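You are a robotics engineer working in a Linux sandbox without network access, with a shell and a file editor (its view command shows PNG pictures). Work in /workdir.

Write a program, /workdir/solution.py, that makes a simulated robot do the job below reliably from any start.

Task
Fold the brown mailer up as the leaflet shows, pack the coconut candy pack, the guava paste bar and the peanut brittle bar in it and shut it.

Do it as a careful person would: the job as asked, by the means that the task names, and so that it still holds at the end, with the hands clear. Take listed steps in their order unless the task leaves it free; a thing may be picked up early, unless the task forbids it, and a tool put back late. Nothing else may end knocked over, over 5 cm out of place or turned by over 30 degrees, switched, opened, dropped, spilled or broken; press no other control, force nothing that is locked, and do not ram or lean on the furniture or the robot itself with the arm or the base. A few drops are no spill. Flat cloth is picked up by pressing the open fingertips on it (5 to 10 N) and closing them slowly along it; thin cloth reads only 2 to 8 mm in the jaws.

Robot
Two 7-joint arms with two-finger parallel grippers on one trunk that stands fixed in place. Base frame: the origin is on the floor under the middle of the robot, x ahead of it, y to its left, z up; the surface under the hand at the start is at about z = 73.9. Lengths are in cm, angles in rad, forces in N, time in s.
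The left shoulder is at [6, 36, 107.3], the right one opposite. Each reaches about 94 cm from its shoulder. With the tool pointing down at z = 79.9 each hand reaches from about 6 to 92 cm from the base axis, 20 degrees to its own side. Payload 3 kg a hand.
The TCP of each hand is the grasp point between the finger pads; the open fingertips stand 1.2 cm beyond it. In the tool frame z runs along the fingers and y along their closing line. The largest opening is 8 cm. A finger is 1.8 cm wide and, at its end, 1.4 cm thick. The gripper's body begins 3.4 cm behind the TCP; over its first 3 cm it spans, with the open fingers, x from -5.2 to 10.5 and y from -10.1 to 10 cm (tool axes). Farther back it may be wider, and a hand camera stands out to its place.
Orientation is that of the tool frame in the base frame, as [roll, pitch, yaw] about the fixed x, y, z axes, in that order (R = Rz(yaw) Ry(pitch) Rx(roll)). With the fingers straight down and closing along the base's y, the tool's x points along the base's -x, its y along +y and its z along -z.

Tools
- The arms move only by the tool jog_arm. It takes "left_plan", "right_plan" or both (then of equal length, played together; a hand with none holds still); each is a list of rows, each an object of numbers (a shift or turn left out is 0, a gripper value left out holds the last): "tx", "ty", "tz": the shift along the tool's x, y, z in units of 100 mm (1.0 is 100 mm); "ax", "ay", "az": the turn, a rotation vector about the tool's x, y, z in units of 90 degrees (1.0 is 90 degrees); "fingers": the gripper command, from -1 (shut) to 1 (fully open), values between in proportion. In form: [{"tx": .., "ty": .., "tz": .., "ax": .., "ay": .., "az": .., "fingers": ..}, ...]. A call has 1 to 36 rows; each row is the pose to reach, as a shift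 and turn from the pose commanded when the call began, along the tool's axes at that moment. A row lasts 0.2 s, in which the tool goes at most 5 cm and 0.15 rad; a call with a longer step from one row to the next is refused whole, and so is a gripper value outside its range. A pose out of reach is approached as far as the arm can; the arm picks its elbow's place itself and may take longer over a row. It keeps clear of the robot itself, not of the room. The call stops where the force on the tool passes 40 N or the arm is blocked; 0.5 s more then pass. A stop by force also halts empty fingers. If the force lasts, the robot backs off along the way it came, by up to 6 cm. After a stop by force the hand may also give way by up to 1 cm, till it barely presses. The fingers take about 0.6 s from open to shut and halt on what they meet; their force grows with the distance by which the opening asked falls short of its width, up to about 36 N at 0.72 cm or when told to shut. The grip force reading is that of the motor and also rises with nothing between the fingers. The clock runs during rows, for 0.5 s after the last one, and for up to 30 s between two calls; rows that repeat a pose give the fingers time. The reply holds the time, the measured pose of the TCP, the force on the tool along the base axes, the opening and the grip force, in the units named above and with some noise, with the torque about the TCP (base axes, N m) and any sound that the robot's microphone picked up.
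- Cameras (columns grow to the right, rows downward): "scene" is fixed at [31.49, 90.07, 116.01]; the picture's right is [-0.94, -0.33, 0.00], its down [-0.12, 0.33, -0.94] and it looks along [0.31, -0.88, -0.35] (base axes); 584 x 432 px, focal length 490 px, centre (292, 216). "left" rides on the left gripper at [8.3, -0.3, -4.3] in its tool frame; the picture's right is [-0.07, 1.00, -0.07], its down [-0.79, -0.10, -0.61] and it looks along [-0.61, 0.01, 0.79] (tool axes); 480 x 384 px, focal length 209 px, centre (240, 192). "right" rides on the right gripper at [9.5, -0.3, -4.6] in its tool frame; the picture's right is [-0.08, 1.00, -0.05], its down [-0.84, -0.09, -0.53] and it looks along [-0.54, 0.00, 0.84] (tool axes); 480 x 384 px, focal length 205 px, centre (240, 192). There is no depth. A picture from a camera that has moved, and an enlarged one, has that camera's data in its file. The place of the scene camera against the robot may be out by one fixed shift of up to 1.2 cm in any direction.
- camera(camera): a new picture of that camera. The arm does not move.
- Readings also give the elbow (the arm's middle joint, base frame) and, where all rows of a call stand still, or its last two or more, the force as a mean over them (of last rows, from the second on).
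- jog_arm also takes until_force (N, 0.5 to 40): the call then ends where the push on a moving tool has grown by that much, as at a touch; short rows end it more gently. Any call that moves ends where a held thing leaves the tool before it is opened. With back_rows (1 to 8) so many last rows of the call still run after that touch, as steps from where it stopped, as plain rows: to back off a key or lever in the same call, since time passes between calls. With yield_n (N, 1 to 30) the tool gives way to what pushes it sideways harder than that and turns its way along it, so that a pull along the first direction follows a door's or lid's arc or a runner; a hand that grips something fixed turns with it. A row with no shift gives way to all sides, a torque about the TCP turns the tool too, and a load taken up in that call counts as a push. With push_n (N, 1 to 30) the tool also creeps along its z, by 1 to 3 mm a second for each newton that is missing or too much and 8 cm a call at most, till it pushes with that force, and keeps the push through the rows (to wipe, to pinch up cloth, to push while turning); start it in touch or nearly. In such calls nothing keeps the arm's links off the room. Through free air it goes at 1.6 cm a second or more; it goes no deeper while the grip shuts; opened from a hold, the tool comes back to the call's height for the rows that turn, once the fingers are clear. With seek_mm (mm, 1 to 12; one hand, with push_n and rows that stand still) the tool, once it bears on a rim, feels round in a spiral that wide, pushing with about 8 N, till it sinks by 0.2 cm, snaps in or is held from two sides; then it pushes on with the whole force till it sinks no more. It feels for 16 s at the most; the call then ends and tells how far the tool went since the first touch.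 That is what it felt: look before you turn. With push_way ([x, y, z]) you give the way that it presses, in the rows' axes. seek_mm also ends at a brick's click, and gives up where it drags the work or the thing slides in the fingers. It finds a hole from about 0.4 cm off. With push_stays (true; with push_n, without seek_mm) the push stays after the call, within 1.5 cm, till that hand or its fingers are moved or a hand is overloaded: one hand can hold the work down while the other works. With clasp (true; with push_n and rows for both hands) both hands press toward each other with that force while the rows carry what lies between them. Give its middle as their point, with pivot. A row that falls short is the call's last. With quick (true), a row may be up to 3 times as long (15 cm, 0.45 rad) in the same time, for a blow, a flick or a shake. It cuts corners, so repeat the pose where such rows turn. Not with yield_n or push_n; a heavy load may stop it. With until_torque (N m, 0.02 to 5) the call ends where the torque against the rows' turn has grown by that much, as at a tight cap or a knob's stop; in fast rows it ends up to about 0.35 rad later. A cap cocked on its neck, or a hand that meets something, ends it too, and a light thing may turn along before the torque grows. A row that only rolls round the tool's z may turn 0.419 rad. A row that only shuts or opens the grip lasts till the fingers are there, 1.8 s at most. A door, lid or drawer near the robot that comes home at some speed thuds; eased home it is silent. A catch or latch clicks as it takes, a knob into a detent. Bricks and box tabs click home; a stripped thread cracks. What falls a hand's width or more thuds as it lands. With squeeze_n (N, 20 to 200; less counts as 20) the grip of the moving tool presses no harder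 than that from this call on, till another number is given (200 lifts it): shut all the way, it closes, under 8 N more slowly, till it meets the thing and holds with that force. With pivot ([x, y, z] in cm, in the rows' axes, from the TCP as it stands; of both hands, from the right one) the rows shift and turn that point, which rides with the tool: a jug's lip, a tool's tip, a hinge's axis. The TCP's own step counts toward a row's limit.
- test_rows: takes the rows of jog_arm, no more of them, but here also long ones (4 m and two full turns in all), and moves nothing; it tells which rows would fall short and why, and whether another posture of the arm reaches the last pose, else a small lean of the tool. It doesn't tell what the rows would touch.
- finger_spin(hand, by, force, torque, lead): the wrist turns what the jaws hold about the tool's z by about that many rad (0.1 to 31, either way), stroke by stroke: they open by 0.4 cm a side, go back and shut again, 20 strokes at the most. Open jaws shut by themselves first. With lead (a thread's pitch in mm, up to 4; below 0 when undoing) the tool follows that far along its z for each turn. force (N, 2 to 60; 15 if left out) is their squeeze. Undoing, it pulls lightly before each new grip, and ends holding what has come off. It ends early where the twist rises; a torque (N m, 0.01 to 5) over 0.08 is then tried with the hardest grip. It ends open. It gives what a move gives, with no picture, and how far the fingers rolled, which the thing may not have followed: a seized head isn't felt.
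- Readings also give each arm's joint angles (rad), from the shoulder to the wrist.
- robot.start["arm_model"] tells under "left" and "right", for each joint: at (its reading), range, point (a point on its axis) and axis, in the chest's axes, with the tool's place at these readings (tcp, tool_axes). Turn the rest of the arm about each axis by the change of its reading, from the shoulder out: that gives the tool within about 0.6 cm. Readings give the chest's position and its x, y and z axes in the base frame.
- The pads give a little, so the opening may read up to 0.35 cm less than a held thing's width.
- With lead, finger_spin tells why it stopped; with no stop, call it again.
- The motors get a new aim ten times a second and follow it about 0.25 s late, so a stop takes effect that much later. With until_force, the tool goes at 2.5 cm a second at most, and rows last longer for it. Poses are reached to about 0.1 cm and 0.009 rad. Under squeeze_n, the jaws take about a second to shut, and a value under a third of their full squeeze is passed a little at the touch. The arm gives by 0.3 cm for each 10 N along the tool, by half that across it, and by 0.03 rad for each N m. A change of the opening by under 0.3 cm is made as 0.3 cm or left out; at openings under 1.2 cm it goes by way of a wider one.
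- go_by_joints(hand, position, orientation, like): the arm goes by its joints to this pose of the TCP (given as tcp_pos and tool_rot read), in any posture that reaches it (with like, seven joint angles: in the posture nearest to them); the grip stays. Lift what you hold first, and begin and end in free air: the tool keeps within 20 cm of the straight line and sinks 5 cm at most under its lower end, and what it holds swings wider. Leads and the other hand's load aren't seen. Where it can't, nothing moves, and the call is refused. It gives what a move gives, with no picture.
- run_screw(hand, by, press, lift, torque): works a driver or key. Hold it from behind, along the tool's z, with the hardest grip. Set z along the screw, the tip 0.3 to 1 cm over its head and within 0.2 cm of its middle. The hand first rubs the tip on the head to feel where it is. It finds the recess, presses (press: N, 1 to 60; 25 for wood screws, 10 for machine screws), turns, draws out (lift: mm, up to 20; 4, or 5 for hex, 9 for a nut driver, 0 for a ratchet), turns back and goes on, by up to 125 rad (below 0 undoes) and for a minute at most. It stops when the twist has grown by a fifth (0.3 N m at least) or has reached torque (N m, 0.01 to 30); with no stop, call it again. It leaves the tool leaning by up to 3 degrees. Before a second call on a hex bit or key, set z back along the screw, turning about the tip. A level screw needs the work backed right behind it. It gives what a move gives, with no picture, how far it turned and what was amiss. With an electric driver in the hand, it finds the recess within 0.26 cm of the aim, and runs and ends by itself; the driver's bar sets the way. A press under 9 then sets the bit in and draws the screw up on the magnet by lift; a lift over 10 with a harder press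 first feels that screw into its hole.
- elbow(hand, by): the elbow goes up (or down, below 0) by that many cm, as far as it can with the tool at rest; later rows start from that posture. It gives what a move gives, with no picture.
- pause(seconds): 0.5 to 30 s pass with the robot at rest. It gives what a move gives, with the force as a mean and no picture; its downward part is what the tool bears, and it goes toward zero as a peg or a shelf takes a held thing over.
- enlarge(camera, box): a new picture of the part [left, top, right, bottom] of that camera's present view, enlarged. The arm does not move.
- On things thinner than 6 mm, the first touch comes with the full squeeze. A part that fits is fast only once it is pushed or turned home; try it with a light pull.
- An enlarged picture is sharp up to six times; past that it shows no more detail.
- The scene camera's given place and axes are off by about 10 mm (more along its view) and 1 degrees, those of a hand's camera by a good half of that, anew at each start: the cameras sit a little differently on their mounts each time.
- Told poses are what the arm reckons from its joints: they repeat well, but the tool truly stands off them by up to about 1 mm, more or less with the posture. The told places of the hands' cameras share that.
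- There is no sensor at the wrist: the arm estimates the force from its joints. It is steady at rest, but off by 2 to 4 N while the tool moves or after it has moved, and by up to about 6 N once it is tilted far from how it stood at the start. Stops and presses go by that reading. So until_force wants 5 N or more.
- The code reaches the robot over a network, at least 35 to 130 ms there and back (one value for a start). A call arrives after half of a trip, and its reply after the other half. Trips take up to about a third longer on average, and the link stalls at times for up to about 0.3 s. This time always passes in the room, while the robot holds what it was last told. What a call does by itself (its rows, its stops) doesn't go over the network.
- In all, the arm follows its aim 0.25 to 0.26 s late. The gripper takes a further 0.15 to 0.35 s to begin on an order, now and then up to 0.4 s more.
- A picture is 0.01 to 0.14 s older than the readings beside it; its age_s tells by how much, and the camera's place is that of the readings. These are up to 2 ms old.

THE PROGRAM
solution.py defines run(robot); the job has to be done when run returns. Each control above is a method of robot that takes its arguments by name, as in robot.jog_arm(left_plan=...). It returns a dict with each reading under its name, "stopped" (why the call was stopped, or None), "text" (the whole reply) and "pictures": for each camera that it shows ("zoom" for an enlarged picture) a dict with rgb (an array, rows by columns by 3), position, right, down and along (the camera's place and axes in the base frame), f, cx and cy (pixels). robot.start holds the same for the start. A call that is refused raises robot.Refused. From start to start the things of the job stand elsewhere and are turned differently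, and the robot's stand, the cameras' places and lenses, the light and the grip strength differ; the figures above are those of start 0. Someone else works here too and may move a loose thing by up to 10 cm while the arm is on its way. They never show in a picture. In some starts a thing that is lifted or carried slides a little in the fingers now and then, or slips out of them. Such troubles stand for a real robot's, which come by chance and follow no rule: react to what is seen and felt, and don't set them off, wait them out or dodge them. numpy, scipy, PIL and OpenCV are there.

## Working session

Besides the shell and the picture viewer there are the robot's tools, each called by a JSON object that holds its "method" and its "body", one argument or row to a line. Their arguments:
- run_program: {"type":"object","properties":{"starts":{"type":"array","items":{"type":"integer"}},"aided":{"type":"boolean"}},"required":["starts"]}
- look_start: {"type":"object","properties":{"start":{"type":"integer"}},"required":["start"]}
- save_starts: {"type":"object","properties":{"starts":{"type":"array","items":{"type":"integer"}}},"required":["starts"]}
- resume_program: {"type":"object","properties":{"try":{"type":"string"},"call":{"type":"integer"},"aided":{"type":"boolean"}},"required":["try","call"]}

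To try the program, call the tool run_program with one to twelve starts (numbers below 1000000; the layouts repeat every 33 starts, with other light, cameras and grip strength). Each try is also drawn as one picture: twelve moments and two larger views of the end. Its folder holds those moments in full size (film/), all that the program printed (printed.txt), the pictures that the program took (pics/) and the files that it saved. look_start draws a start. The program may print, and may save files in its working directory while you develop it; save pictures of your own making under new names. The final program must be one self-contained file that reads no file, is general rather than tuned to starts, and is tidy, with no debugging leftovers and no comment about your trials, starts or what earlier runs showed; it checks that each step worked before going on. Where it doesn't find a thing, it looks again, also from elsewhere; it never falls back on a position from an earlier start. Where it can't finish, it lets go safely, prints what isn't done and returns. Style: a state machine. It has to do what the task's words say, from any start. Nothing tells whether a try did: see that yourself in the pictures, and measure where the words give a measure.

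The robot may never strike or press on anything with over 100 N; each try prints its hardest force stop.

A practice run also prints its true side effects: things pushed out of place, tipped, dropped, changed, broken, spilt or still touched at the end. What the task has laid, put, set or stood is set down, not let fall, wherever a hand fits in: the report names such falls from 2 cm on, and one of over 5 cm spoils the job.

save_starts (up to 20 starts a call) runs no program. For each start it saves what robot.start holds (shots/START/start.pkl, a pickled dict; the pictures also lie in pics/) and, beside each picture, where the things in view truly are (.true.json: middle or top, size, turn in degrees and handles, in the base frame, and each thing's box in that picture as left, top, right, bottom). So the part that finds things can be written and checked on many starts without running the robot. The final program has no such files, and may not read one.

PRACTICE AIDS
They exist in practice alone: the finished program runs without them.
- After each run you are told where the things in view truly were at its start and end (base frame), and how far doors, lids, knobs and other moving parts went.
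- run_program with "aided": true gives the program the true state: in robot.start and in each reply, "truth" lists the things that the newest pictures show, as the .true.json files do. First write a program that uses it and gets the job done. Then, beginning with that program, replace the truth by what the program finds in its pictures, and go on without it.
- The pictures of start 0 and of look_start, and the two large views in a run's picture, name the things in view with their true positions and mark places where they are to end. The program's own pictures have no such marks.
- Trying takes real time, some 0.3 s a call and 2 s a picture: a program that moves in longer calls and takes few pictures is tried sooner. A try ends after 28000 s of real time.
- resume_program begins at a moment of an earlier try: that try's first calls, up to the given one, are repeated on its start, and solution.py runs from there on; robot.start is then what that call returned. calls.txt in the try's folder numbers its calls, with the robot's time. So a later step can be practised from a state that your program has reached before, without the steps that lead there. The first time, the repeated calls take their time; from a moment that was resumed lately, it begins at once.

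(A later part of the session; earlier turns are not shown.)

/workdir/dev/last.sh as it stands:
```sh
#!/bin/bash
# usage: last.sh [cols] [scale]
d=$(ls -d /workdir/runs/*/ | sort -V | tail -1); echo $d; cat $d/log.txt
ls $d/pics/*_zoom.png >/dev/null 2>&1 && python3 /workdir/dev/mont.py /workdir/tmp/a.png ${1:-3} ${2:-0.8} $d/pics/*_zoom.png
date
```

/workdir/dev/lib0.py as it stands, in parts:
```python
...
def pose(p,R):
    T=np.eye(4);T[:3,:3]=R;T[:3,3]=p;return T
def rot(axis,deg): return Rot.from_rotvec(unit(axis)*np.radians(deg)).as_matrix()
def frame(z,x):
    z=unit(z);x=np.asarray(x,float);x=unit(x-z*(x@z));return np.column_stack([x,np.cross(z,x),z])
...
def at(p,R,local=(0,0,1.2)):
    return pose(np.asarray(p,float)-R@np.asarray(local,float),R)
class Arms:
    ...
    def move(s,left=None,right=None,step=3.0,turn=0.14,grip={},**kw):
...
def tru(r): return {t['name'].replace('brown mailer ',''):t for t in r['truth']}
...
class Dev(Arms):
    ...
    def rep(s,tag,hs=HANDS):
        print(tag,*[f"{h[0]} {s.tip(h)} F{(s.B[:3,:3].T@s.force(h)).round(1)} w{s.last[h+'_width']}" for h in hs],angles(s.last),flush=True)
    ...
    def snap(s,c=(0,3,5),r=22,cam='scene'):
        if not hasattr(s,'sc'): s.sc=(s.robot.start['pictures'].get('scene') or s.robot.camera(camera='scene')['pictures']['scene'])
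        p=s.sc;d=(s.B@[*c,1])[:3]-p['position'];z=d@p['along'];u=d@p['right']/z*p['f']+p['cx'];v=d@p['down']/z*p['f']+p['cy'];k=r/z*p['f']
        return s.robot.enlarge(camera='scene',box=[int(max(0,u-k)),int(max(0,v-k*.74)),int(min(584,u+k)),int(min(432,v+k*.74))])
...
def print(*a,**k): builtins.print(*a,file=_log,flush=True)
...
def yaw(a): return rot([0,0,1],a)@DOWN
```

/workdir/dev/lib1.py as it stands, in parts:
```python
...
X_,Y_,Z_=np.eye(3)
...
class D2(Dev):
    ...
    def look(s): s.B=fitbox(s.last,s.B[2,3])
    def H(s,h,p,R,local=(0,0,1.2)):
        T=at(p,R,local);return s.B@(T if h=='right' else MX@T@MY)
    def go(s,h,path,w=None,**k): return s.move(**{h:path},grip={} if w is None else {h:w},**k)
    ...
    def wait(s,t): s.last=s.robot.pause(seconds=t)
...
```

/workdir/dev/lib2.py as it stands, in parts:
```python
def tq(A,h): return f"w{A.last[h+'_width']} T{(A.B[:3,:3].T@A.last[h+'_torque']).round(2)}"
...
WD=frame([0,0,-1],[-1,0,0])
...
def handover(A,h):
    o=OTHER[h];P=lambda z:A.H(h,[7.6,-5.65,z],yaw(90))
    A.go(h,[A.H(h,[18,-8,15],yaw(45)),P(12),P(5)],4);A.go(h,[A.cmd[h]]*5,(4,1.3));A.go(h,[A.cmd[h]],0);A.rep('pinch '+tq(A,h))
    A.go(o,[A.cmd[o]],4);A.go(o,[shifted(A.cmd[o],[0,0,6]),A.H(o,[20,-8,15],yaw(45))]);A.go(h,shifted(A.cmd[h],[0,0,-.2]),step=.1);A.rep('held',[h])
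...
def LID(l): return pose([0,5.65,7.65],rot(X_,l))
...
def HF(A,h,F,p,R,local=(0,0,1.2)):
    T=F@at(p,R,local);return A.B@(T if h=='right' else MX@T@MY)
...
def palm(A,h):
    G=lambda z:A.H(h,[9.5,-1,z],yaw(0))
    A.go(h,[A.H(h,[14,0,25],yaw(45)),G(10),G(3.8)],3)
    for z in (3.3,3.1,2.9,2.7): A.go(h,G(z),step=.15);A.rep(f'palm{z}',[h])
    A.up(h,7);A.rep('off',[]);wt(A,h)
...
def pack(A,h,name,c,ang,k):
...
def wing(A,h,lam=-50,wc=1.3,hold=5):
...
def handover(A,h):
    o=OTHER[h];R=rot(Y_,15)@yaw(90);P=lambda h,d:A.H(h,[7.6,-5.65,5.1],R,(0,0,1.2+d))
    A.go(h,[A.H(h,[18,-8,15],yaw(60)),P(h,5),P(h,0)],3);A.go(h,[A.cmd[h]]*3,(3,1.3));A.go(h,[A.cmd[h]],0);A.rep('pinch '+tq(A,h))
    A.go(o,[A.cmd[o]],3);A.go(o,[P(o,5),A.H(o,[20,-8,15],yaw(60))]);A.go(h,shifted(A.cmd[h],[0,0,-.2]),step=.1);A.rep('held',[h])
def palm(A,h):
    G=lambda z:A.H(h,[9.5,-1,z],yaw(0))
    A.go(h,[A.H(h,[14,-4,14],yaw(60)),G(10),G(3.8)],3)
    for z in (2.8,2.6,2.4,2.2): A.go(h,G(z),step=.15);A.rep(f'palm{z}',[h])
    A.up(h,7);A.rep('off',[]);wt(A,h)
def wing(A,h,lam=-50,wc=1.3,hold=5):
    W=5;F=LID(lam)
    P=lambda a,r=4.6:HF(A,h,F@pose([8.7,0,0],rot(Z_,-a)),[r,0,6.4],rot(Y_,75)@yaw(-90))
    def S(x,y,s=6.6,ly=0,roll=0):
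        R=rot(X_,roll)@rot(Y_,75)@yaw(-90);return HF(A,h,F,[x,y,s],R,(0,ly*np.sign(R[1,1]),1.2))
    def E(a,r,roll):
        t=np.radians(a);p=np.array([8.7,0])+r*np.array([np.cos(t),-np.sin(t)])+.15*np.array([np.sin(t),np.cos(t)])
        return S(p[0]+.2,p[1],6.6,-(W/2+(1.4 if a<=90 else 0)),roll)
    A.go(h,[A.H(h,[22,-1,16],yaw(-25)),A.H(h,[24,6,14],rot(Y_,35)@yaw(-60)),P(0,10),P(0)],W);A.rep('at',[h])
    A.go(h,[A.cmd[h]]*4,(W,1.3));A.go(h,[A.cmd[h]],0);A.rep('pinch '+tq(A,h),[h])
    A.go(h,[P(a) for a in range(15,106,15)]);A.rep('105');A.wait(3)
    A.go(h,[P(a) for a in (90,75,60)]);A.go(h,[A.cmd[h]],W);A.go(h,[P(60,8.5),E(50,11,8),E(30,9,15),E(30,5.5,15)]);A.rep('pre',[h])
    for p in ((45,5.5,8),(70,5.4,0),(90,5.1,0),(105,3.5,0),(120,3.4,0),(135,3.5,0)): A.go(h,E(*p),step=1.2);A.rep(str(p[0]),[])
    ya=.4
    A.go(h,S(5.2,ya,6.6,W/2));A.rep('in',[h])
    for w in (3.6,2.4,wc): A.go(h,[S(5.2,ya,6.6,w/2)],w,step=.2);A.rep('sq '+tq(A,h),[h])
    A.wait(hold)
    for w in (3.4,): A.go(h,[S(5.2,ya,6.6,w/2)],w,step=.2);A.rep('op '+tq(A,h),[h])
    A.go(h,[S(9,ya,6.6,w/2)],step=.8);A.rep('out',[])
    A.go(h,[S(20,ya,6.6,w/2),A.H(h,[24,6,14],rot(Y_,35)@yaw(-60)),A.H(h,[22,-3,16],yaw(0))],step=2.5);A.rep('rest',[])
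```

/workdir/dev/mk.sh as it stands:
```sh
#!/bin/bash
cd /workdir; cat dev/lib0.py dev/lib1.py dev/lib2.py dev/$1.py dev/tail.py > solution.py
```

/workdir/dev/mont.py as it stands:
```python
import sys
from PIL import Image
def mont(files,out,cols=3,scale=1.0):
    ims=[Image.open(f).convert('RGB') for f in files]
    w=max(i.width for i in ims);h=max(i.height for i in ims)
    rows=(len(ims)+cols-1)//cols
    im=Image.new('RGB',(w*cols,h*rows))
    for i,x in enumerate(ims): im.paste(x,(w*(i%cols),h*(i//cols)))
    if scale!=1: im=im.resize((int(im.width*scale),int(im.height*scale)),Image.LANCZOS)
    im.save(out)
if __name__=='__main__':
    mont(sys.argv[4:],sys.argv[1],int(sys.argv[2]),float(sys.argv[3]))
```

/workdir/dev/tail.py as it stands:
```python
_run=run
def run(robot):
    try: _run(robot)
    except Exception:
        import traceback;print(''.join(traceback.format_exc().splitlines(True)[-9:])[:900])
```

{"method": "resume_program", "body": {
  "try": "059_start0",
  "call": 207,
  "aided": true
}}

```text
start 0: the program ran to its end; ended at 412 s after 9 calls; force stops 0; side effects: sweets box front is still touched; picture: runs/062_start0/film.png
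truly, at the start (base frame, cm): brown mailer middle [54.9, -8.9, 74.0], turned -126.0 degrees; coconut candy pack middle [55.5, -48.6, 74.7]; brown mailer inside top [55.2, -9.1, 74.2], turned -126.0 degrees; guava paste bar middle [36.4, -34.7, 74.7], turned 133.0 degrees; peanut brittle bar middle [47.3, 25.6, 74.6], turned -139.0 degrees; brown mailer left front ear middle [54.4, 6.3, 74.0], turned to -0.0 degrees (shut 90.0, open 0.0); brown mailer front wall middle [47.3, -3.4, 74.0], turned to 0.0 degrees (shut 90.0, open 0.0); brown mailer left outer wall middle [62.8, 2.2, 74.0], turned to -0.0 degrees (shut 90.0, open 0.0); brown mailer left wall top middle [65.2, 5.5, 74.0], turned to 0.0 degrees (shut 90.0, open 0.0); brown mailer left inner wall middle [67.6, 8.8, 74.0], turned to 0.0 degrees (shut 90.0, open 0.0); brown mailer right front ear middle [40.4, -13.2, 74.0], turned to -0.0 degrees (shut 90.0, open 0.0); brown mailer right inner wall middle [42.2, -26.5, 74.0], turned to 0.0 degrees (shut 90.0, open 0.0); brown mailer right wall top middle [44.6, -23.2, 74.0], turned to 0.0 degrees (shut 90.0, open 0.0); brown mailer right back ear middle [55.4, -24.0, 74.0], turned to 0.0 degrees (shut 90.0, open 0.0); brown mailer left back ear middle [69.4, -4.5, 74.0], turned to 0.0 degrees (shut 90.0, open 0.0); brown mailer right outer wall middle [47.0, -19.9, 74.0], turned to -0.0 degrees (shut 90.0, open 0.0)
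truly, at the end (base frame, cm): brown mailer middle [42.2, -4.9, 74.0], turned -91.0 degrees; brown mailer right front ear middle [39.0, -14.4, 77.6], turned to 89.5 degrees (shut 90.0, open 0.0); brown mailer right wall top middle [42.1, -14.5, 81.6], turned to 80.9 degrees (shut 90.0, open 0.0); brown mailer right inner wall middle [42.1, -14.1, 77.9], turned to 98.5 degrees (shut 90.0, open 0.0); brown mailer right outer wall middle [42.1, -14.8, 77.8], turned to 89.7 degrees (shut 90.0, open 0.0); brown mailer front wall middle [36.6, -4.9, 77.8], turned to 90.5 degrees (shut 90.0, open 0.0); brown mailer right back ear middle [45.2, -14.5, 77.7], turned to 89.5 degrees (shut 90.0, open 0.0); brown mailer left lid wing middle [52.4, 6.4, 85.0], turned to 0.3 degrees (shut 90.0, open 0.0); brown mailer back wall middle [47.9, -5.0, 77.8], turned to 89.3 degrees (shut 90.0, open 0.0); brown mailer left wall top middle [42.4, 4.6, 81.6], turned to 76.9 degrees (shut 90.0, open 0.0); brown mailer left inner wall middle [42.4, 4.2, 78.0], turned to 102.4 degrees (shut 90.0, open 0.0); brown mailer lid middle [52.3, -5.1, 85.0], turned to -50.4 degrees (shut 90.0, open 0.0); brown mailer left outer wall middle [42.4, 4.9, 77.8], turned to 89.8 degrees (shut 90.0, open 0.0); brown mailer tuck flap middle [56.0, -5.2, 91.8], turned to 60.3 degrees (shut 90.0, open 0.0); leaflet middle [90.6, 30.1, 87.1], turned -87.0 degrees
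truly, parts that move: brown mailer left front ear turns from 90 (shut) to 0 (open) degrees: -0 at the start, -0 to -0 on the way, -0 at the end; brown mailer front wall turns from 90 (shut) to 0 (open) degrees: 0 at the start, 0 to 90.6 on the way, 90.5 at the end; brown mailer left outer wall turns from 90 (shut) to 0 (open) degrees: -0 at the start, -0 to 89.8 on the way, 89.8 at the end; brown mailer left wall top turns from 90 (shut) to 0 (open) degrees: 0 at the start, 0 to 76.9 on the way, 76.9 at the end; brown mailer left inner wall turns from 90 (shut) to 0 (open) degrees: 0 at the start, 0 to 102.4 on the way, 102.4 at the end; brown mailer right front ear turns from 90 (shut) to 0 (open) degrees: -0 at the start, -0 to 89.5 on the way, 89.5 at the end; brown mailer right inner wall turns from 90 (shut) to 0 (open) degrees: 0 at the start, 0 to 98.5 on the way, 98.5 at the end; brown mailer right wall top turns from 90 (shut) to 0 (open) degrees: 0 at the start, 0 to 80.9 on the way, 80.9 at the end
```

```bash
cd /workdir && bash dev/last.sh 3 0.7 | head -14
```

```text
/workdir/runs/062_start0/
[ 0.64 -0.14 -0.15  2.71 -0.05  0.57  0.95] [9.7, 34.8, 139.69]
[ 0.54  0.06 -0.44  2.56  1.02  0.77  0.29] [15.8, 34.29, 138.41]
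[ 0.31  0.65 -0.43  2.1   1.37  1.75  1.26] [30.9, 31.6, 127.91]
[ 0.43  0.45 -0.49  2.3   1.44  1.45  1.35] [26.0, 30.98, 132.7]
[ 0.56  0.25 -0.5   2.46  1.51  1.09  1.45] [20.58, 31.51, 136.19]
[ 0.68  0.1  -0.45  2.55  1.59  0.7   1.58] [16.5, 32.11, 137.99]
[ 0.78  0.06 -0.37  2.56  1.67  0.34  1.71] [14.9, 31.32, 138.4]
[ 1.24  0.12 -0.64  2.55  1.58  0.05  2.06] [14.0, 27.89, 137.89]
   EXTRA {'left hand out of reach, approached as far as the arm can': 'row 1 (row 1: joint 7 at its end (1 is at the shoulder); short by 0.8 cm and 0.122 rad)'}
   STOP None ['left hand out of reach, approached as far as the arm can']
    A.go(h,T);print(np.array(A.last['left_joint angles']),A.last['left_elbow'])
    ~~~~^^^^^
  File "solution.py", line 113, in go
```

```bash
cd /workdir && python3 - <<'E'
s=open('dev/lib2.py').read()
s=s.replace("""P=lambda a,r=4.6:HF(A,h,F@pose([8.7,0,0],rot(Z_,-a)),[r,0,6.4],rot(Y_,75)@yaw(-90))""","""P=lambda a,r=4.6:HF(A,h,F@pose([8.7,0,0],rot(Z_,-a)),[r,0,6.2],rot(Y_,55)@yaw(-90))""")
open('dev/lib2.py','w').write(s)
E
cat > dev/e24.py <<'E'
def run(robot):
    A=D2(robot,73.885);A.cmd['right'][2,3]-=.2;A.rep('start')
    palm(A,'left');wing(A,'left');handover(A,'left');A.look();palm(A,'right')
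    pack(A,'right','guava paste bar',(40,-48.1),180,1);pack(A,'right','coconut candy pack',(55.5,-48.6),61.8,2);wing(A,'right');A.snap((0,3,8),20)
E
bash dev/mk.sh e24
```

```text
(no output)
```

{"method": "resume_program", "body": {
  "try": "059_start0",
  "call": 207,
  "aided": true
}}

```text
start 0: the program ran to its end; ended at 418 s after 10 calls; force stops 0; side effects: sweets box front is still touched; sweets box left dust is still touched; picture: runs/063_start0/film.png
truly, at the start (base frame, cm): brown mailer middle [54.9, -8.9, 74.0], turned -126.0 degrees; coconut candy pack middle [55.5, -48.6, 74.7]; brown mailer inside top [55.2, -9.1, 74.2], turned -126.0 degrees; guava paste bar middle [36.4, -34.7, 74.7], turned 133.0 degrees; peanut brittle bar middle [47.3, 25.6, 74.6], turned -139.0 degrees; brown mailer left front ear middle [54.4, 6.3, 74.0], turned to -0.0 degrees (shut 90.0, open 0.0); brown mailer front wall middle [47.3, -3.4, 74.0], turned to 0.0 degrees (shut 90.0, open 0.0); brown mailer left outer wall middle [62.8, 2.2, 74.0], turned to -0.0 degrees (shut 90.0, open 0.0); brown mailer left wall top middle [65.2, 5.5, 74.0], turned to 0.0 degrees (shut 90.0, open 0.0); brown mailer left inner wall middle [67.6, 8.8, 74.0], turned to 0.0 degrees (shut 90.0, open 0.0); brown mailer right front ear middle [40.4, -13.2, 74.0], turned to -0.0 degrees (shut 90.0, open 0.0); brown mailer right inner wall middle [42.2, -26.5, 74.0], turned to 0.0 degrees (shut 90.0, open 0.0); brown mailer right wall top middle [44.6, -23.2, 74.0], turned to 0.0 degrees (shut 90.0, open 0.0); brown mailer right back ear middle [55.4, -24.0, 74.0], turned to 0.0 degrees (shut 90.0, open 0.0); brown mailer left back ear middle [69.4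, -4.5, 74.0], turned to 0.0 degrees (shut 90.0, open 0.0); brown mailer right outer wall middle [47.0, -19.9, 74.0], turned to -0.0 degrees (shut 90.0, open 0.0)
truly, at the end (base frame, cm): brown mailer middle [42.2, -4.9, 74.1], turned -91.0 degrees; coconut candy pack middle [55.5, -48.6, 74.7]; brown mailer left lid wing middle [50.9, 5.5, 86.7], turned to 46.3 degrees (shut 90.0, open 0.0); brown mailer right front ear middle [39.0, -14.4, 77.6], turned to 89.5 degrees (shut 90.0, open 0.0); brown mailer right wall top middle [42.1, -14.5, 81.6], turned to 80.9 degrees (shut 90.0, open 0.0); brown mailer right inner wall middle [42.1, -14.1, 78.0], turned to 98.4 degrees (shut 90.0, open 0.0); brown mailer right outer wall middle [42.1, -14.8, 77.8], turned to 89.7 degrees (shut 90.0, open 0.0); brown mailer front wall middle [36.6, -4.9, 77.8], turned to 90.5 degrees (shut 90.0, open 0.0); brown mailer right back ear middle [45.2, -14.5, 77.6], turned to 89.5 degrees (shut 90.0, open 0.0); brown mailer left wall top middle [42.4, 4.5, 81.6], turned to 88.6 degrees (shut 90.0, open 0.0); brown mailer lid middle [52.0, -5.2, 85.1], turned to -50.7 degrees (shut 90.0, open 0.0); brown mailer back wall middle [47.9, -5.1, 77.8], turned to 90.6 degrees (shut 90.0, open 0.0); brown mailer left outer wall middle [42.4, 4.9, 77.9], turned to 89.6 degrees (shut 90.0, open 0.0); brown mailer left inner wall middle [42.4, 4.2, 77.9], turned to 90.8 degrees (shut 90.0, open 0.0); brown mailer right lid wing middle [51.8, -16.6, 85.0], turned to 0.6 degrees (shut 90.0, open 0.0)
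truly, parts that move: brown mailer left front ear turns from 90 (shut) to 0 (open) degrees: -0 at the start, -0 to -0 on the way, -0 at the end; brown mailer front wall turns from 90 (shut) to 0 (open) degrees: 0 at the start, 0 to 90.6 on the way, 90.5 at the end; brown mailer left outer wall turns from 90 (shut) to 0 (open) degrees: -0 at the start, -0 to 90.3 on the way, 89.6 at the end; brown mailer left wall top turns from 90 (shut) to 0 (open) degrees: 0 at the start, 0 to 89.6 on the way, 88.6 at the end; brown mailer left inner wall turns from 90 (shut) to 0 (open) degrees: 0 at the start, 0 to 102.4 on the way, 90.8 at the end; brown mailer right front ear turns from 90 (shut) to 0 (open) degrees: -0 at the start, -0 to 89.5 on the way, 89.5 at the end; brown mailer right inner wall turns from 90 (shut) to 0 (open) degrees: 0 at the start, 0 to 98.5 on the way, 98.4 at the end; brown mailer right wall top turns from 90 (shut) to 0 (open) degrees: 0 at the start, 0 to 80.9 on the way, 80.9 at the end
```

```bash
cd /workdir && bash dev/last.sh 3 0.7
```

```text
/workdir/runs/063_start0/
start l[-4.7  0.1 12.1]F[ 0 -2  0] r[ 7.2 -5.7  5.1]F[-1 -1  0] BW=89 FW=90 LIW=102 LOW=90 LWT=77 lid=-51 RBE=90 RFE=90 RIW=98 ROW=90 RWT=81 TF=60 | [ 0.  0. -0.] -0.0 t0
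palm2.8 l[-9.4 -0.9  3.3]F[-1 -4  9] | [ 0.  0. -0.] -0.1 t0
palm2.6 l[-9.4 -0.9  3.2]F[-1 -5 13] LIW=96 LWT=84 | [ 0.  0. -0.] -0.1 t0
palm2.4 l[-9.3 -0.9  3.2]F[-1 -6 16] LIW=91 LWT=89 | [ 0.  0. -0.] -0.1 t0
palm2.2 l[-9.3 -0.9  3.1]F[-2 -8 22] | [ 0.  0. -0.] -0.1 t0
off | [ 0.  0. -0.] -0.1 t0
[('LOW', 89.6, [-9.88, 0.0, 0.11]), ('LWT', 88.6, [-9.88, 0.0, 7.61]), ('LIW', 90.8, [-9.18, 0.01, 7.71])]
at l[-13.2  10.5  11.7]F[-1  0 -2] | [ 0.  0. -0.] -0.0 t0
pinch w0.29 T[ 0.04 -0.23  0.01] l[-13.2  10.5  11.7]F[-1 -1 -1] lid=-49 | [ 0.  0. -0.] -0.0 t0
   EXTRA {'left hand out of reach, approached as far as the arm can': 'row 7 (row 7: joint 7 at its end (1 is at the shoulder); short by 0.5 cm and 0.105 rad)'}
   STOP None ['left hand out of reach, approached as far as the arm can']
    A.go(h,[P(a) for a in range(15,106,15)]);A.rep('105');A.wait(3)
    ~~~~^^^^^^^^^^^^^^^^^^^^^^^^^^^^^^^^^^^^
  File "solution.py", line 113, in go
    def go(s,h,path,w=None,**k): return s.move(**{h:path},grip={} if w is None else {h:w},**k)
                                        ~~~~~~^^^^^^^^^^^^^^^^^^^^^^^^^^^^^^^^^^^^^^^^^^^^^^^^
  File "solution.py", line 57, in move
    if 'until_force' not in kw and 'push_n' not in kw: raise RuntimeError('stopped')
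                                                       ^^^^^^^^^^^^^^^^^^^^^^^^^^^^^
RuntimeError: stopped

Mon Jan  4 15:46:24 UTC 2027
```

```bash
cd /workdir && cat >> dev/lib2.py <<'E'
def wing(A,h,lam=-50,wc=1.3,hold=5):
    W=5;F=LID(lam)
    P=lambda a,r=4.6:HF(A,h,F@pose([8.7,0,0],rot(Z_,-a)),[r,0,6.2],rot(Y_,55)@yaw(90))
    R=rot(Y_,68)@yaw(90)
    def S(x,y,ly=0): return HF(A,h,F,[x,y,6.4],R,(0,ly*np.sign(R[1,1]),1.2))
    def E(a,r):
        t=np.radians(a);p=np.array([8.7,0])+r*np.array([np.cos(t),-np.sin(t)])+.15*np.array([np.sin(t),np.cos(t)])
        return S(p[0]+.3,p[1],-(W/2+(1.4 if a<=90 else 0)))
    J=lambda:print(np.array(A.last[h+'_joint angles']))
    A.go(h,[A.H(h,[22,-1,16],yaw(60)),P(0,10),P(0)],W);A.rep('at',[h]);J()
    A.go(h,[A.cmd[h]]*4,(W,1.3));A.go(h,[A.cmd[h]],0);A.rep('pinch '+tq(A,h),[h])
    A.go(h,[P(a) for a in range(15,106,15)]);A.rep('105');A.wait(3);J()
    A.go(h,[P(a) for a in (90,75,60)]);A.go(h,[A.cmd[h]],W);A.go(h,[P(60,8.5),E(50,11),E(35,9),E(35,5.5)]);A.rep('pre',[h]);J()
    for p in ((50,5.5),(70,5.4),(90,5.1),(105,3.5),(120,3.4),(135,3.5)): A.go(h,E(*p),step=1.2);A.rep(str(p[0]),[])
    ya=.4;X=5.6
    A.go(h,S(X,ya,W/2));A.rep('in',[h])
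    for w in (3.6,2.4,wc): A.go(h,[S(X,ya,w/2)],w,step=.2);A.rep('sq '+tq(A,h),[h])
    A.wait(hold)
    for w in (3.4,): A.go(h,[S(X,ya,w/2)],w,step=.2);A.rep('op '+tq(A,h),[h])
    A.go(h,[S(9,ya,w/2)],step=.8);A.rep('out',[])
    A.go(h,[S(16,ya,w/2),A.H(h,[22,-3,16],yaw(60))],step=2.5);A.rep('rest',[])
E
bash dev/mk.sh e24
```

```text
(no output)
```

{"method": "resume_program", "body": {
  "try": "059_start0",
  "call": 207,
  "aided": true
}}

```text
start 0: the program ran to its end; ended at 569 s after 88 calls; force stops 0; side effects: sweets box front is still touched; picture: runs/064_start0/film.png
truly, at the start (base frame, cm): brown mailer middle [54.9, -8.9, 74.0], turned -126.0 degrees; coconut candy pack middle [55.5, -48.6, 74.7]; brown mailer inside top [55.2, -9.1, 74.2], turned -126.0 degrees; guava paste bar middle [36.4, -34.7, 74.7], turned 133.0 degrees; peanut brittle bar middle [47.3, 25.6, 74.6], turned -139.0 degrees; brown mailer left front ear middle [54.4, 6.3, 74.0], turned to -0.0 degrees (shut 90.0, open 0.0); brown mailer front wall middle [47.3, -3.4, 74.0], turned to 0.0 degrees (shut 90.0, open 0.0); brown mailer left outer wall middle [62.8, 2.2, 74.0], turned to -0.0 degrees (shut 90.0, open 0.0); brown mailer left wall top middle [65.2, 5.5, 74.0], turned to 0.0 degrees (shut 90.0, open 0.0); brown mailer left inner wall middle [67.6, 8.8, 74.0], turned to 0.0 degrees (shut 90.0, open 0.0); brown mailer right front ear middle [40.4, -13.2, 74.0], turned to -0.0 degrees (shut 90.0, open 0.0); brown mailer right inner wall middle [42.2, -26.5, 74.0], turned to 0.0 degrees (shut 90.0, open 0.0); brown mailer right wall top middle [44.6, -23.2, 74.0], turned to 0.0 degrees (shut 90.0, open 0.0); brown mailer right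 back ear middle [55.4, -24.0, 74.0], turned to 0.0 degrees (shut 90.0, open 0.0); brown mailer left back ear middle [69.4, -4.5, 74.0], turned to 0.0 degrees (shut 90.0, open 0.0); brown mailer right outer wall middle [47.0, -19.9, 74.0], turned to -0.0 degrees (shut 90.0, open 0.0)
truly, at the end (base frame, cm): brown mailer middle [42.3, -4.8, 74.0], turned -91.0 degrees; coconut candy pack middle [42.3, -8.5, 78.1]; peanut brittle bar middle [42.5, -3.0, 74.9], turned -90.0 degrees; brown mailer left wall top middle [42.4, 4.7, 81.5], turned to 89.3 degrees (shut 90.0, open 0.0); brown mailer left inner wall middle [42.4, 4.3, 77.8], turned to 90.1 degrees (shut 90.0, open 0.0); brown mailer left outer wall middle [42.4, 5.1, 77.8], turned to 89.6 degrees (shut 90.0, open 0.0); brown mailer front wall middle [36.6, -4.7, 77.8], turned to 89.9 degrees (shut 90.0, open 0.0); brown mailer back wall middle [48.0, -4.9, 77.8], turned to 89.9 degrees (shut 90.0, open 0.0); brown mailer left lid wing middle [50.4, 3.4, 87.2], turned to 97.2 degrees (shut 90.0, open 0.0); brown mailer right wall top middle [42.2, -14.3, 81.5], turned to 88.9 degrees (shut 90.0, open 0.0); brown mailer right front ear middle [39.0, -14.3, 77.7], turned to 89.5 degrees (shut 90.0, open 0.0); brown mailer right inner wall middle [42.2, -13.9, 77.9], turned to 90.6 degrees (shut 90.0, open 0.0); brown mailer lid middle [52.2, -4.9, 85.1], turned to -49.5 degrees (shut 90.0, open 0.0); brown mailer right lid wing middle [50.2, -13.3, 87.2], turned to 96.8 degrees (shut 90.0, open 0.0); brown mailer right outer wall middle [42.2, -14.6, 77.8], turned to 89.6 degrees (shut 90.0, open 0.0); brown mailer right back ear middle [45.3, -14.3, 77.6], turned to 89.5 degrees (shut 90.0, open 0.0)
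truly, parts that move: brown mailer left front ear turns from 90 (shut) to 0 (open) degrees: -0 at the start, -0 to -0 on the way, -0 at the end; brown mailer front wall turns from 90 (shut) to 0 (open) degrees: 0 at the start, 0 to 90.5 on the way, 89.9 at the end; brown mailer left outer wall turns from 90 (shut) to 0 (open) degrees: -0 at the start, -0 to 90.3 on the way, 89.6 at the end; brown mailer left wall top turns from 90 (shut) to 0 (open) degrees: 0 at the start, 0 to 89.4 on the way, 89.3 at the end; brown mailer left inner wall turns from 90 (shut) to 0 (open) degrees: 0 at the start, 0 to 102.4 on the way, 90.1 at the end; brown mailer right front ear turns from 90 (shut) to 0 (open) degrees: -0 at the start, -0 to 90 on the way, 89.5 at the end; brown mailer right inner wall turns from 90 (shut) to 0 (open) degrees: 0 at the start, 0 to 98.5 on the way, 90.6 at the end; brown mailer right wall top turns from 90 (shut) to 0 (open) degrees: 0 at the start, 0 to 89.8 on the way, 88.9 at the end
```

```bash
cd /workdir && bash dev/last.sh 3 0.7
```

```text
/workdir/runs/064_start0/
start l[-4.7  0.1 12.1]F[ 0 -2  0] r[ 7.2 -5.7  5.1]F[-1 -1  0] BW=89 FW=90 LIW=102 LOW=90 LWT=77 lid=-51 RBE=90 RFE=90 RIW=98 ROW=90 RWT=81 TF=60 | [ 0.  0. -0.] -0.0 t0
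palm2.8 l[-9.4 -0.9  3.3]F[ 0 -4  9] | [ 0.  0. -0.] -0.1 t0
palm2.6 l[-9.4 -0.9  3.2]F[-2 -5 12] LIW=97 LWT=84 | [ 0.  0. -0.] -0.1 t0
palm2.4 l[-9.3 -0.8  3.2]F[-1 -5 15] LIW=91 LWT=89 | [ 0.  0. -0.] -0.1 t0
palm2.2 l[-9.3 -0.8  3.2]F[-2 -7 21] | [ 0.  0. -0.] -0.1 t0
off | [ 0.  0. -0.] -0.1 t0
[('LOW', 89.6, [-9.88, -0.02, 0.11]), ('LWT', 88.6, [-9.88, -0.02, 7.61]), ('LIW', 90.9, [-9.18, -0.01, 7.71])]
at l[-13.3  10.5  11.7]F[-1 -2 -3] | [-0. -0. -0.] -0.0 t0
[ 0.41  0.62 -0.23  1.95  1.2   1.51 -1.66]
pinch w0.29 T[-0.06 -0.35  0.13] l[-13.2  10.5  11.7]F[ 0 -1 -2] lid=-49 | [ 0.  0. -0.] -0.1 t0
105 l[-7.5  7.6 15.1]F[ 0  1 -1] r[ 7.2 -5.6  5.1]F[-1 -3  4] LLW=105 | [0.  0.1 0.1] -0.3 t0
[ 1.36  0.37 -0.67  2.15  0.01  0.78  0.85]
pre l[-13.5  11.2  11.1]F[-1 -3 -2] BW=91 LLW=58 | [-0.  0. -0.] -0.0 t0
[ 0.44  0.65 -0.31  2.02  1.44  1.57 -1.77]
50 | [ 0.  0. -0.] -0.1 t0
70 LLW=71 | [ 0.  0. -0.] -0.3 t0
90 LLW=90 | [ 0.1  0.1 -0. ] -0.5 t0
105 LLW=103 lid=-51 | [ 0.1  0.1 -0. ] -0.7 t0
120 LLW=115 | [ 0.1  0.1 -0. ] -0.7 t0
135 LLW=128 | [ 0.1  0.1 -0. ] -1.0 t0
in l[-5.6  9.2 13.4]F[-2 -1 -3] LLW=127 lid=-49 | [ 0.1  0.1 -0. ] -0.9 t0
sq w3.7 T[-0.02 -0.66  0.08] l[-5.6  9.7 12.9]F[-2 -1 -3] LLW=135 lid=-51 | [ 0.1  0.1 -0. ] -0.7 t0
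sq w2.42 T[-0.02 -0.61  0.17] l[-5.5 10.1 12.4]F[-2 -2 -2] LLW=148 | [ 0.1  0.1 -0. ] -0.7 t0
sq w1.18 T[ 0.03 -0.63  0.24] l[-5.6 10.4 12. ]F[-2 -3 -1] LLW=165 | [ 0.   0.1 -0. ] -0.3 t0
op w3.38 T[-0.   -0.6   0.02] l[-5.6  9.8 12.8]F[ 0 -3 -3] LLW=139 | [ 0.1  0.1 -0. ] -0.5 t0
out LLW=98 | [ 0.  0. -0.] -0.3 t0
rest | [ 0.  0. -0.] -0.3 t0
pinch w0.29 T[ 0.06 -0.27  0.11] l[-7.5 -5.6  5.1]F[ 3 -2  1] r[ 7.2 -5.7  5.1]F[-2 -2 -1] | [-0.1 -0.  -0. ] -0.1 t0
held l[-7.6 -5.6  5.1]F[ 2 -2  6] | [-0.1 -0.   0.1] -0.0 t0
palm2.8 r[ 9.4 -1.   3.2]F[ 0 -1  9] | [ 0.  0. -0.] -0.0 t0
palm2.6 r[ 9.4 -1.   3.1]F[ 0 -4 14] RIW=91 RWT=89 | [ 0.  0. -0.] -0.0 t0
palm2.4 r[ 9.4 -1.   3.1]F[ 1 -5 19] | [ 0.  0. -0.] -0.0 t0
palm2.2 r[ 9.4 -1.   3.1]F[ 2 -6 26] | [ 0.  0. -0.] -0.0 t0
off | [-0. -0. -0.] -0.0 t0
[('ROW', 89.6, [9.86, -0.01, 0.11]), ('RWT', 88.9, [9.86, -0.01, 7.61]), ('RIW', 90.5, [9.16, -0.02, 7.71])]
w 4.27 20.8 [-0.7  2.7 -2.6] None
over r[ 4.3 -0.  13.1]F[-1 -1 -2] | [-0.  0. -0.] -0.1 t0
down l[-7.5 -5.6  5.1]F[ 1 -1  5] r[ 4.3 -0.   8.1]F[ 0 -2  0] | [-0.  0. -0.] -0.1 t0
down l[-7.5 -5.6  5.1]F[1 0 4] r[ 4.3 -0.   5.1]F[ 0 -1  2] lid=-60 | [-0.  0. -0.] -0.1 t0
down l[-7.5 -5.6  5.1]F[ 1 -1  5] r[4.3 0.1 3.6]F[-1  2  3] lid=-80 | [-0.  0. -0.] -0.1 t0
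None
open l[-7.5 -5.6  5.1]F[ 2 -1  4] r[4.3 0.1 3.8]F[ 1 -1  1] lid=-75 | [-0.  0. -0.] -0.1 t0
out lid=-51 | [-0.  0. -0.] -0.1 t0
{'name': 'guava paste bar', 'centre': [42.4, -5.9, 76.5], 'size': [9.7, 4.6, 1.6], 'yaw': 89.0, 'tilt': 0, 'foot_top_z': [75.7, 77.3]}
w 1.66 18.8 [ 1.9 -1.1 -3.8] None
over r[ 4.3 -0.  13.2]F[ 0 -1 -2] | [-0.  0. -0.] -0.1 t0
down l[-7.5 -5.6  5.1]F[ 1 -1  7] r[ 4.3 -0.   8.2]F[-2 -1 -1] | [-0.  0. -0.] -0.1 t0
down l[-7.5 -5.6  5.1]F[ 1 -2  7] r[4.3 0.1 5.1]F[-1  0  3] lid=-59 | [-0.  0. -0.] -0.0 t0
down l[-7.5 -5.6  5.1]F[ 2 -1  5] r[4.3 0.1 4.5]F[-1 -1  2] lid=-67 | [-0.  0. -0.] -0.1 t0
None
open l[-7.5 -5.6  5.1]F[ 2 -1  4] r[4.3 0.1 4.5]F[ 0 -1  2] | [-0.  0. -0.] -0.1 t0
out BW=89 lid=-51 | [-0.  0. -0.] -0.1 t0
{'name': 'coconut candy pack', 'centre': [42.5, -6.4, 85.3], 'corners': [[40.2, -1.0, 83.5], [40.0, -11.0, 85.8], [44.3, -11.2, 85.8], [45.6, -1.5, 83.6]], 'top_z': 87.8}
at r[13.3 10.4 11.8]F[ 4 -1 -1] | [-0.  0. -0.] -0.1 t0
[-1.14  1.28  1.19  2.11 -0.11  1.04 -0.95]
pinch w0.29 T[ 0.38 -0.06 -0.24] r[13.3 10.4 11.8]F[ 3 -1  0] lid=-49 | [0.  0.  0.1] -0.3 t0
105 l[-7.5 -5.6  5.1]F[ 2 -3  5] r[ 7.6  7.5 15.1]F[ 2 -1  1] lid=-50 RLW=104 | [ 0.  -0.1 -0. ] -0.5 t0
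[-0.3   0.22  0.84  2.35 -0.57  0.78  1.15]
pre r[13.6 11.  11.2]F[ 4 -1  3] BW=91 RLW=58 | [-0.1  0.  -0. ] -0.1 t0
[-1.22  1.35  1.16  2.18  0.01  0.89 -1.06]
50 | [-0.  0. -0.] -0.1 t0
70 RLW=69 | [-0.1  0.  -0. ] -0.1 t0
90 RLW=89 | [-0.1  0.1 -0. ] 0.1 t0
105 RLW=100 | [-0.1  0.1 -0. ] 0.4 t0
120 lid=-52 RLW=113 | [-0.1  0.1 -0. ] 0.4 t0
135 RLW=126 | [-0.1  0.1 -0. ] 0.4 t0
in r[ 5.6  9.1 13.5]F[ 3 -1  1] lid=-49 RLW=125 | [-0.1  0.2 -0. ] 0.8 t0
sq w3.6 T[ 0.3  -0.28 -0.27] r[ 5.6  9.6 13. ]F[ 3 -3  3] RLW=135 | [-0.1  0.1 -0. ] 0.4 t0
sq w2.38 T[ 0.28 -0.42 -0.4 ] r[ 5.7 10.  12.6]F[ 4 -3  3] RLW=147 | [-0.1  0.1 -0. ] 0.4 t0
sq w1.15 T[ 0.33 -0.36 -0.57] r[ 5.6 10.3 12.2]F[ 3 -4  2] RLW=165 | [-0.1  0.1 -0. ] 0.4 t0
op w3.36 T[ 0.18 -0.08 -0.17] r[ 5.6  9.6 13. ]F[ 1 -1  0] RLW=137 | [-0.1  0.1 -0. ] 0.4 t0
out RLW=97 | [-0.1  0.1 -0. ] 0.2 t0
rest | [-0.1  0.1 -0. ] 0.1 t0
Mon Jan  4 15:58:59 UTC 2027
```

```bash
cd /workdir && tail -3 runs/064_start0/calls.txt; cat > dev/e26.py <<'E'
def run(robot):
    A=D2(robot,73.885);h='right';name='coconut candy pack'
    F=pose([55.5,-48.6,73.885],rot(Z_,241.8));W=lambda dz,x=2.5,t=12:F@at([x,0,dz],rot(Y_,t)@yaw(90))
    A.go(h,[W(10),W(.5)],8)
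    A.go('left',pose([40,-28,86],frame([.75,-.35,-.45],[0,0,1])))
    def pic(): robot.camera(camera='right');robot.camera(camera='left')
    pic()
    for w in (6,5.6,5.2,4.8,4.4):
        A.go(h,[A.cmd[h]]*2,w);print(w,A.last[h+'_width'],A.last[h+'_grip_force'],tru(A.last).get(name))
    pic();A.go(h,W(8));A.wait(2);print(A.last[h+'_width'],A.last[h+'_grip_force'],tru(A.last).get(name));pic()
E
bash dev/mk.sh e26
```

```text
293 565.6 s jog_arm
294 568.9 s jog_arm
295 568.9 s enlarge
```

{"method": "run_program", "body": {
  "starts": [0],
  "aided": true
}}

```text
start 0: the program ran to its end; ended at 8 s after 2 calls; force stops 0; side effects: none; picture: runs/065_start0/film.png
truly, at the start (base frame, cm): brown mailer middle [54.9, -8.9, 74.0], turned -126.0 degrees; coconut candy pack middle [55.5, -48.6, 74.7]; brown mailer inside top [55.2, -9.1, 74.2], turned -126.0 degrees; guava paste bar middle [36.4, -34.7, 74.7], turned 133.0 degrees; peanut brittle bar middle [47.3, 25.6, 74.6], turned -139.0 degrees; brown mailer left front ear middle [54.4, 6.3, 74.0], turned to -0.0 degrees (shut 90.0, open 0.0); brown mailer front wall middle [47.3, -3.4, 74.0], turned to 0.0 degrees (shut 90.0, open 0.0); brown mailer left outer wall middle [62.8, 2.2, 74.0], turned to -0.0 degrees (shut 90.0, open 0.0); brown mailer left wall top middle [65.2, 5.5, 74.0], turned to 0.0 degrees (shut 90.0, open 0.0); brown mailer left inner wall middle [67.6, 8.8, 74.0], turned to 0.0 degrees (shut 90.0, open 0.0); brown mailer right front ear middle [40.4, -13.2, 74.0], turned to -0.0 degrees (shut 90.0, open 0.0); brown mailer right inner wall middle [42.2, -26.5, 74.0], turned to 0.0 degrees (shut 90.0, open 0.0); brown mailer right wall top middle [44.6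, -23.2, 74.0], turned to 0.0 degrees (shut 90.0, open 0.0); brown mailer right back ear middle [55.4, -24.0, 74.0], turned to 0.0 degrees (shut 90.0, open 0.0); brown mailer left back ear middle [69.4, -4.5, 74.0], turned to 0.0 degrees (shut 90.0, open 0.0); brown mailer right outer wall middle [47.0, -19.9, 74.0], turned to -0.0 degrees (shut 90.0, open 0.0)
truly, at the end (base frame, cm): brown mailer middle [54.9, -8.9, 74.0], turned -126.0 degrees; coconut candy pack middle [55.5, -48.6, 74.7]; brown mailer inside top [55.2, -9.1, 74.2], turned -126.0 degrees; guava paste bar middle [36.4, -34.7, 74.7], turned 133.0 degrees; peanut brittle bar middle [47.3, 25.6, 74.6], turned -139.0 degrees; brown mailer right inner wall middle [42.2, -26.5, 74.0], turned to 0.0 degrees (shut 90.0, open 0.0); brown mailer right wall top middle [44.6, -23.2, 74.0], turned to 0.0 degrees (shut 90.0, open 0.0); brown mailer right outer wall middle [47.0, -19.9, 74.0], turned to -0.0 degrees (shut 90.0, open 0.0); brown mailer right front ear middle [40.4, -13.2, 74.0], turned to -0.0 degrees (shut 90.0, open 0.0); brown mailer right back ear middle [55.4, -24.0, 74.0], turned to 0.0 degrees (shut 90.0, open 0.0); brown mailer right lid wing middle [63.3, -29.0, 74.0], turned to 0.0 degrees (shut 90.0, open 0.0); brown mailer front wall middle [47.3, -3.4, 74.0], turned to 0.0 degrees (shut 90.0, open 0.0); enamel mug middle [78.1, -64.5, 78.1], turned -167.0 degrees; brown mailer back wall middle [62.5, -14.4, 74.0], turned to -0.0 degrees (shut 90.0, open 0.0); brown mailer lid middle [70.0, -19.8, 74.0], turned to -0.0 degrees (shut 90.0, open 0.0); brown mailer tuck flap middle [77.2, -24.9, 74.0], turned to -0.0 degrees (shut 90.0, open 0.0)
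truly, parts that move: brown mailer left front ear turns from 90 (shut) to 0 (open) degrees: -0 at the start, -0 to -0 on the way, -0 at the end; brown mailer front wall turns from 90 (shut) to 0 (open) degrees: 0 at the start, 0 to 0 on the way, 0 at the end; brown mailer left outer wall turns from 90 (shut) to 0 (open) degrees: -0 at the start, -0 to -0 on the way, -0 at the end; brown mailer left wall top turns from 90 (shut) to 0 (open) degrees: 0 at the start, 0 to 0 on the way, 0 at the end; brown mailer left inner wall turns from 90 (shut) to 0 (open) degrees: 0 at the start, 0 to 0 on the way, 0 at the end; brown mailer right front ear turns from 90 (shut) to 0 (open) degrees: -0 at the start, -0 to -0 on the way, -0 at the end; brown mailer right inner wall turns from 90 (shut) to 0 (open) degrees: 0 at the start, 0 to 0 on the way, 0 at the end; brown mailer right wall top turns from 90 (shut) to 0 (open) degrees: 0 at the start, 0 to 0 on the way, 0 at the end
```

```bash
cd /workdir && bash dev/last.sh; d=$(ls -d runs/*/ | sort -V | tail -1); python3 dev/mont.py tmp/a.png 3 0.8 $(ls $d/pics/*_right.png | tail -3) $(ls $d/pics/*_left.png | tail -3)
```

```text
/workdir/runs/065_start0/
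   EXTRA {'left hand out of reach, approached as far as the arm can': 'row 20 (row 20: the arm would meet the other arm; short by 1.2 cm and 0.087 rad)'}
   STOP None ['left hand out of reach, approached as far as the arm can']
    A.go('left',pose([40,-28,86],frame([.75,-.35,-.45],[0,0,1])))
    ~~~~^^^^^^^^^^^^^^^^^^^^^^^^^^^^^^^^^^^^^^^^^^^^^^^^^^^^^^^^^
  File "solution.py", line 113, in go
    def go(s,h,path,w=None,**k): return s.move(**{h:path},grip={} if w is None else {h:w},**k)
                                        ~~~~~~^^^^^^^^^^^^^^^^^^^^^^^^^^^^^^^^^^^^^^^^^^^^^^^^
  File "solution.py", line 57, in move
    if 'until_force' not in kw and 'push_n' not in kw: raise RuntimeError('stopped')
                                                       ^^^^^^^^^^^^^^^^^^^^^^^^^^^^^
RuntimeError: stopped

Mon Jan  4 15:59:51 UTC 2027
```

View /workdir/tmp/a.png

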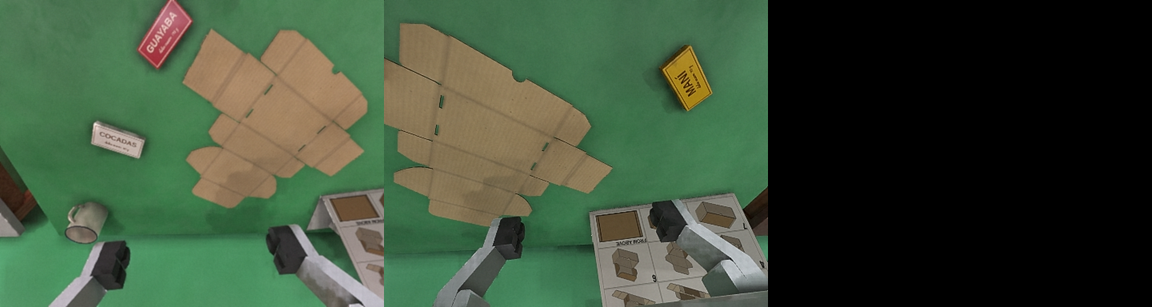

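```bash
cd /workdir && cat > dev/e26.py <<'E'
def run(robot):
    A=D2(robot,73.885);h='right';name='coconut candy pack'
    F=pose([55.5,-48.6,73.885],rot(Z_,241.8));W=lambda dz,x=2.5,t=12:F@at([x,0,dz],rot(Y_,t)@yaw(90))
    A.move(right=[W(10),W(.5)],left=pose([30,30,105],WD),grip={h:8});A.B=F
    def pic(): robot.camera(camera='right');A.snap((0,0,4),12)
    pic()
    for w in (6,5.6,5.2,4.8,4.4):
        A.go(h,[A.cmd[h]]*2,w);print(w,A.last[h+'_width'],A.last[h+'_grip_force'],tru(A.last).get(name))
    pic();A.go(h,W(6));A.wait(2);print(A.last[h+'_width'],A.last[h+'_grip_force'],tru(A.last).get(name));pic()
E
bash dev/mk.sh e26
```

```text
(no output)
```

{"method": "run_program", "body": {
  "starts": [0],
  "aided": true
}}

```text
start 0: the program ran to its end; ended at 14 s after 14 calls; force stops 0; side effects: sweets coconut is still touched; picture: runs/066_start0/film.png
truly, at the start (base frame, cm): brown mailer middle [54.9, -8.9, 74.0], turned -126.0 degrees; coconut candy pack middle [55.5, -48.6, 74.7]; brown mailer inside top [55.2, -9.1, 74.2], turned -126.0 degrees; guava paste bar middle [36.4, -34.7, 74.7], turned 133.0 degrees; peanut brittle bar middle [47.3, 25.6, 74.6], turned -139.0 degrees; brown mailer left front ear middle [54.4, 6.3, 74.0], turned to -0.0 degrees (shut 90.0, open 0.0); brown mailer front wall middle [47.3, -3.4, 74.0], turned to 0.0 degrees (shut 90.0, open 0.0); brown mailer left outer wall middle [62.8, 2.2, 74.0], turned to -0.0 degrees (shut 90.0, open 0.0); brown mailer left wall top middle [65.2, 5.5, 74.0], turned to 0.0 degrees (shut 90.0, open 0.0); brown mailer left inner wall middle [67.6, 8.8, 74.0], turned to 0.0 degrees (shut 90.0, open 0.0); brown mailer right front ear middle [40.4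, -13.2, 74.0], turned to -0.0 degrees (shut 90.0, open 0.0); brown mailer right inner wall middle [42.2, -26.5, 74.0], turned to 0.0 degrees (shut 90.0, open 0.0); brown mailer right wall top middle [44.6, -23.2, 74.0], turned to 0.0 degrees (shut 90.0, open 0.0); brown mailer right back ear middle [55.4, -24.0, 74.0], turned to 0.0 degrees (shut 90.0, open 0.0); brown mailer left back ear middle [69.4, -4.5, 74.0], turned to 0.0 degrees (shut 90.0, open 0.0); brown mailer right outer wall middle [47.0, -19.9, 74.0], turned to -0.0 degrees (shut 90.0, open 0.0)
truly, at the end (base frame, cm): brown mailer middle [54.9, -8.9, 74.0], turned -126.0 degrees; coconut candy pack middle [55.1, -49.4, 78.0]; brown mailer inside top [55.2, -9.1, 74.2], turned -126.0 degrees; guava paste bar middle [36.4, -34.7, 74.7], turned 133.0 degrees; peanut brittle bar middle [47.3, 25.6, 74.6], turned -139.0 degrees; brown mailer right lid wing middle [63.3, -29.0, 74.0], turned to 0.0 degrees (shut 90.0, open 0.0); brown mailer right back ear middle [55.4, -24.0, 74.0], turned to 0.0 degrees (shut 90.0, open 0.0); brown mailer right inner wall middle [42.2, -26.5, 74.0], turned to 0.0 degrees (shut 90.0, open 0.0); enamel mug middle [78.1, -64.5, 78.1], turned -167.0 degrees; brown mailer right wall top middle [44.6, -23.2, 74.0], turned to 0.0 degrees (shut 90.0, open 0.0); brown mailer right outer wall middle [47.0, -19.9, 74.0], turned to -0.0 degrees (shut 90.0, open 0.0); brown mailer tuck flap middle [77.2, -24.9, 74.0], turned to -0.0 degrees (shut 90.0, open 0.0); brown mailer lid middle [70.0, -19.8, 74.0], turned to -0.0 degrees (shut 90.0, open 0.0); brown mailer back wall middle [62.5, -14.4, 74.0], turned to -0.0 degrees (shut 90.0, open 0.0); brown mailer right front ear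 middle [40.4, -13.2, 74.0], turned to -0.0 degrees (shut 90.0, open 0.0)
truly, parts that move: brown mailer left front ear turns from 90 (shut) to 0 (open) degrees: -0 at the start, -0 to -0 on the way, -0 at the end; brown mailer front wall turns from 90 (shut) to 0 (open) degrees: 0 at the start, 0 to 0 on the way, 0 at the end; brown mailer left outer wall turns from 90 (shut) to 0 (open) degrees: -0 at the start, -0 to -0 on the way, -0 at the end; brown mailer left wall top turns from 90 (shut) to 0 (open) degrees: 0 at the start, 0 to 0 on the way, 0 at the end; brown mailer left inner wall turns from 90 (shut) to 0 (open) degrees: 0 at the start, 0 to 0 on the way, 0 at the end; brown mailer right front ear turns from 90 (shut) to 0 (open) degrees: -0 at the start, -0 to -0 on the way, -0 at the end; brown mailer right inner wall turns from 90 (shut) to 0 (open) degrees: 0 at the start, 0 to 0 on the way, 0 at the end; brown mailer right wall top turns from 90 (shut) to 0 (open) degrees: 0 at the start, 0 to 0 on the way, 0 at the end
```

```bash
cd /workdir && bash dev/last.sh; d=$(ls -d runs/*/ | sort -V | tail -1); python3 dev/mont.py tmp/a.png 3 0.8 $(ls $d/pics/*_right.png | tail -3) $(ls $d/pics/*_zoom.png | tail -3)
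```

```text
/workdir/runs/066_start0/
6 6.0 0.1 {'name': 'coconut candy pack', 'centre': [55.5, -48.6, 74.7], 'corners': [[50.5, -52.2, 73.9], [55.3, -54.8, 73.9], [60.5, -45.1, 73.9], [55.8, -42.5, 73.9]], 'top_z': 75.5}
5.6 5.59 0.0 {'name': 'coconut candy pack', 'centre': [55.5, -48.6, 74.7], 'corners': [[50.5, -52.2, 73.9], [55.3, -54.8, 73.9], [60.5, -45.1, 73.9], [55.7, -42.5, 73.9]], 'top_z': 75.5}
5.2 5.21 0.6 {'name': 'coconut candy pack', 'centre': [55.5, -48.6, 74.7], 'corners': [[50.5, -52.2, 75.5], [55.3, -54.8, 73.9], [60.5, -45.1, 75.5], [55.8, -42.5, 75.5]], 'top_z': 75.5}
4.8 4.75 1.8 {'name': 'coconut candy pack', 'centre': [55.5, -48.6, 74.7], 'corners': [[50.6, -52.3, 75.5], [55.2, -54.7, 73.9], [60.5, -45.0, 75.5], [55.8, -42.5, 75.5]], 'top_z': 75.5}
4.4 4.3 1.9 {'name': 'coconut candy pack', 'centre': [55.5, -48.6, 74.7], 'corners': [[50.7, -52.3, 75.5], [55.2, -54.6, 74.0], [60.5, -45.0, 75.5], [55.8, -42.5, 75.5]], 'top_z': 75.8}
4.27 0.9 {'name': 'coconut candy pack', 'centre': [55.1, -49.4, 78.0], 'corners': [[50.6, -52.4, 80.1], [55.2, -54.8, 80.1], [59.7, -46.6, 75.0], [55.0, -44.0, 75.1]], 'top_z': 81.6}
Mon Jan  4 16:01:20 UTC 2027
```

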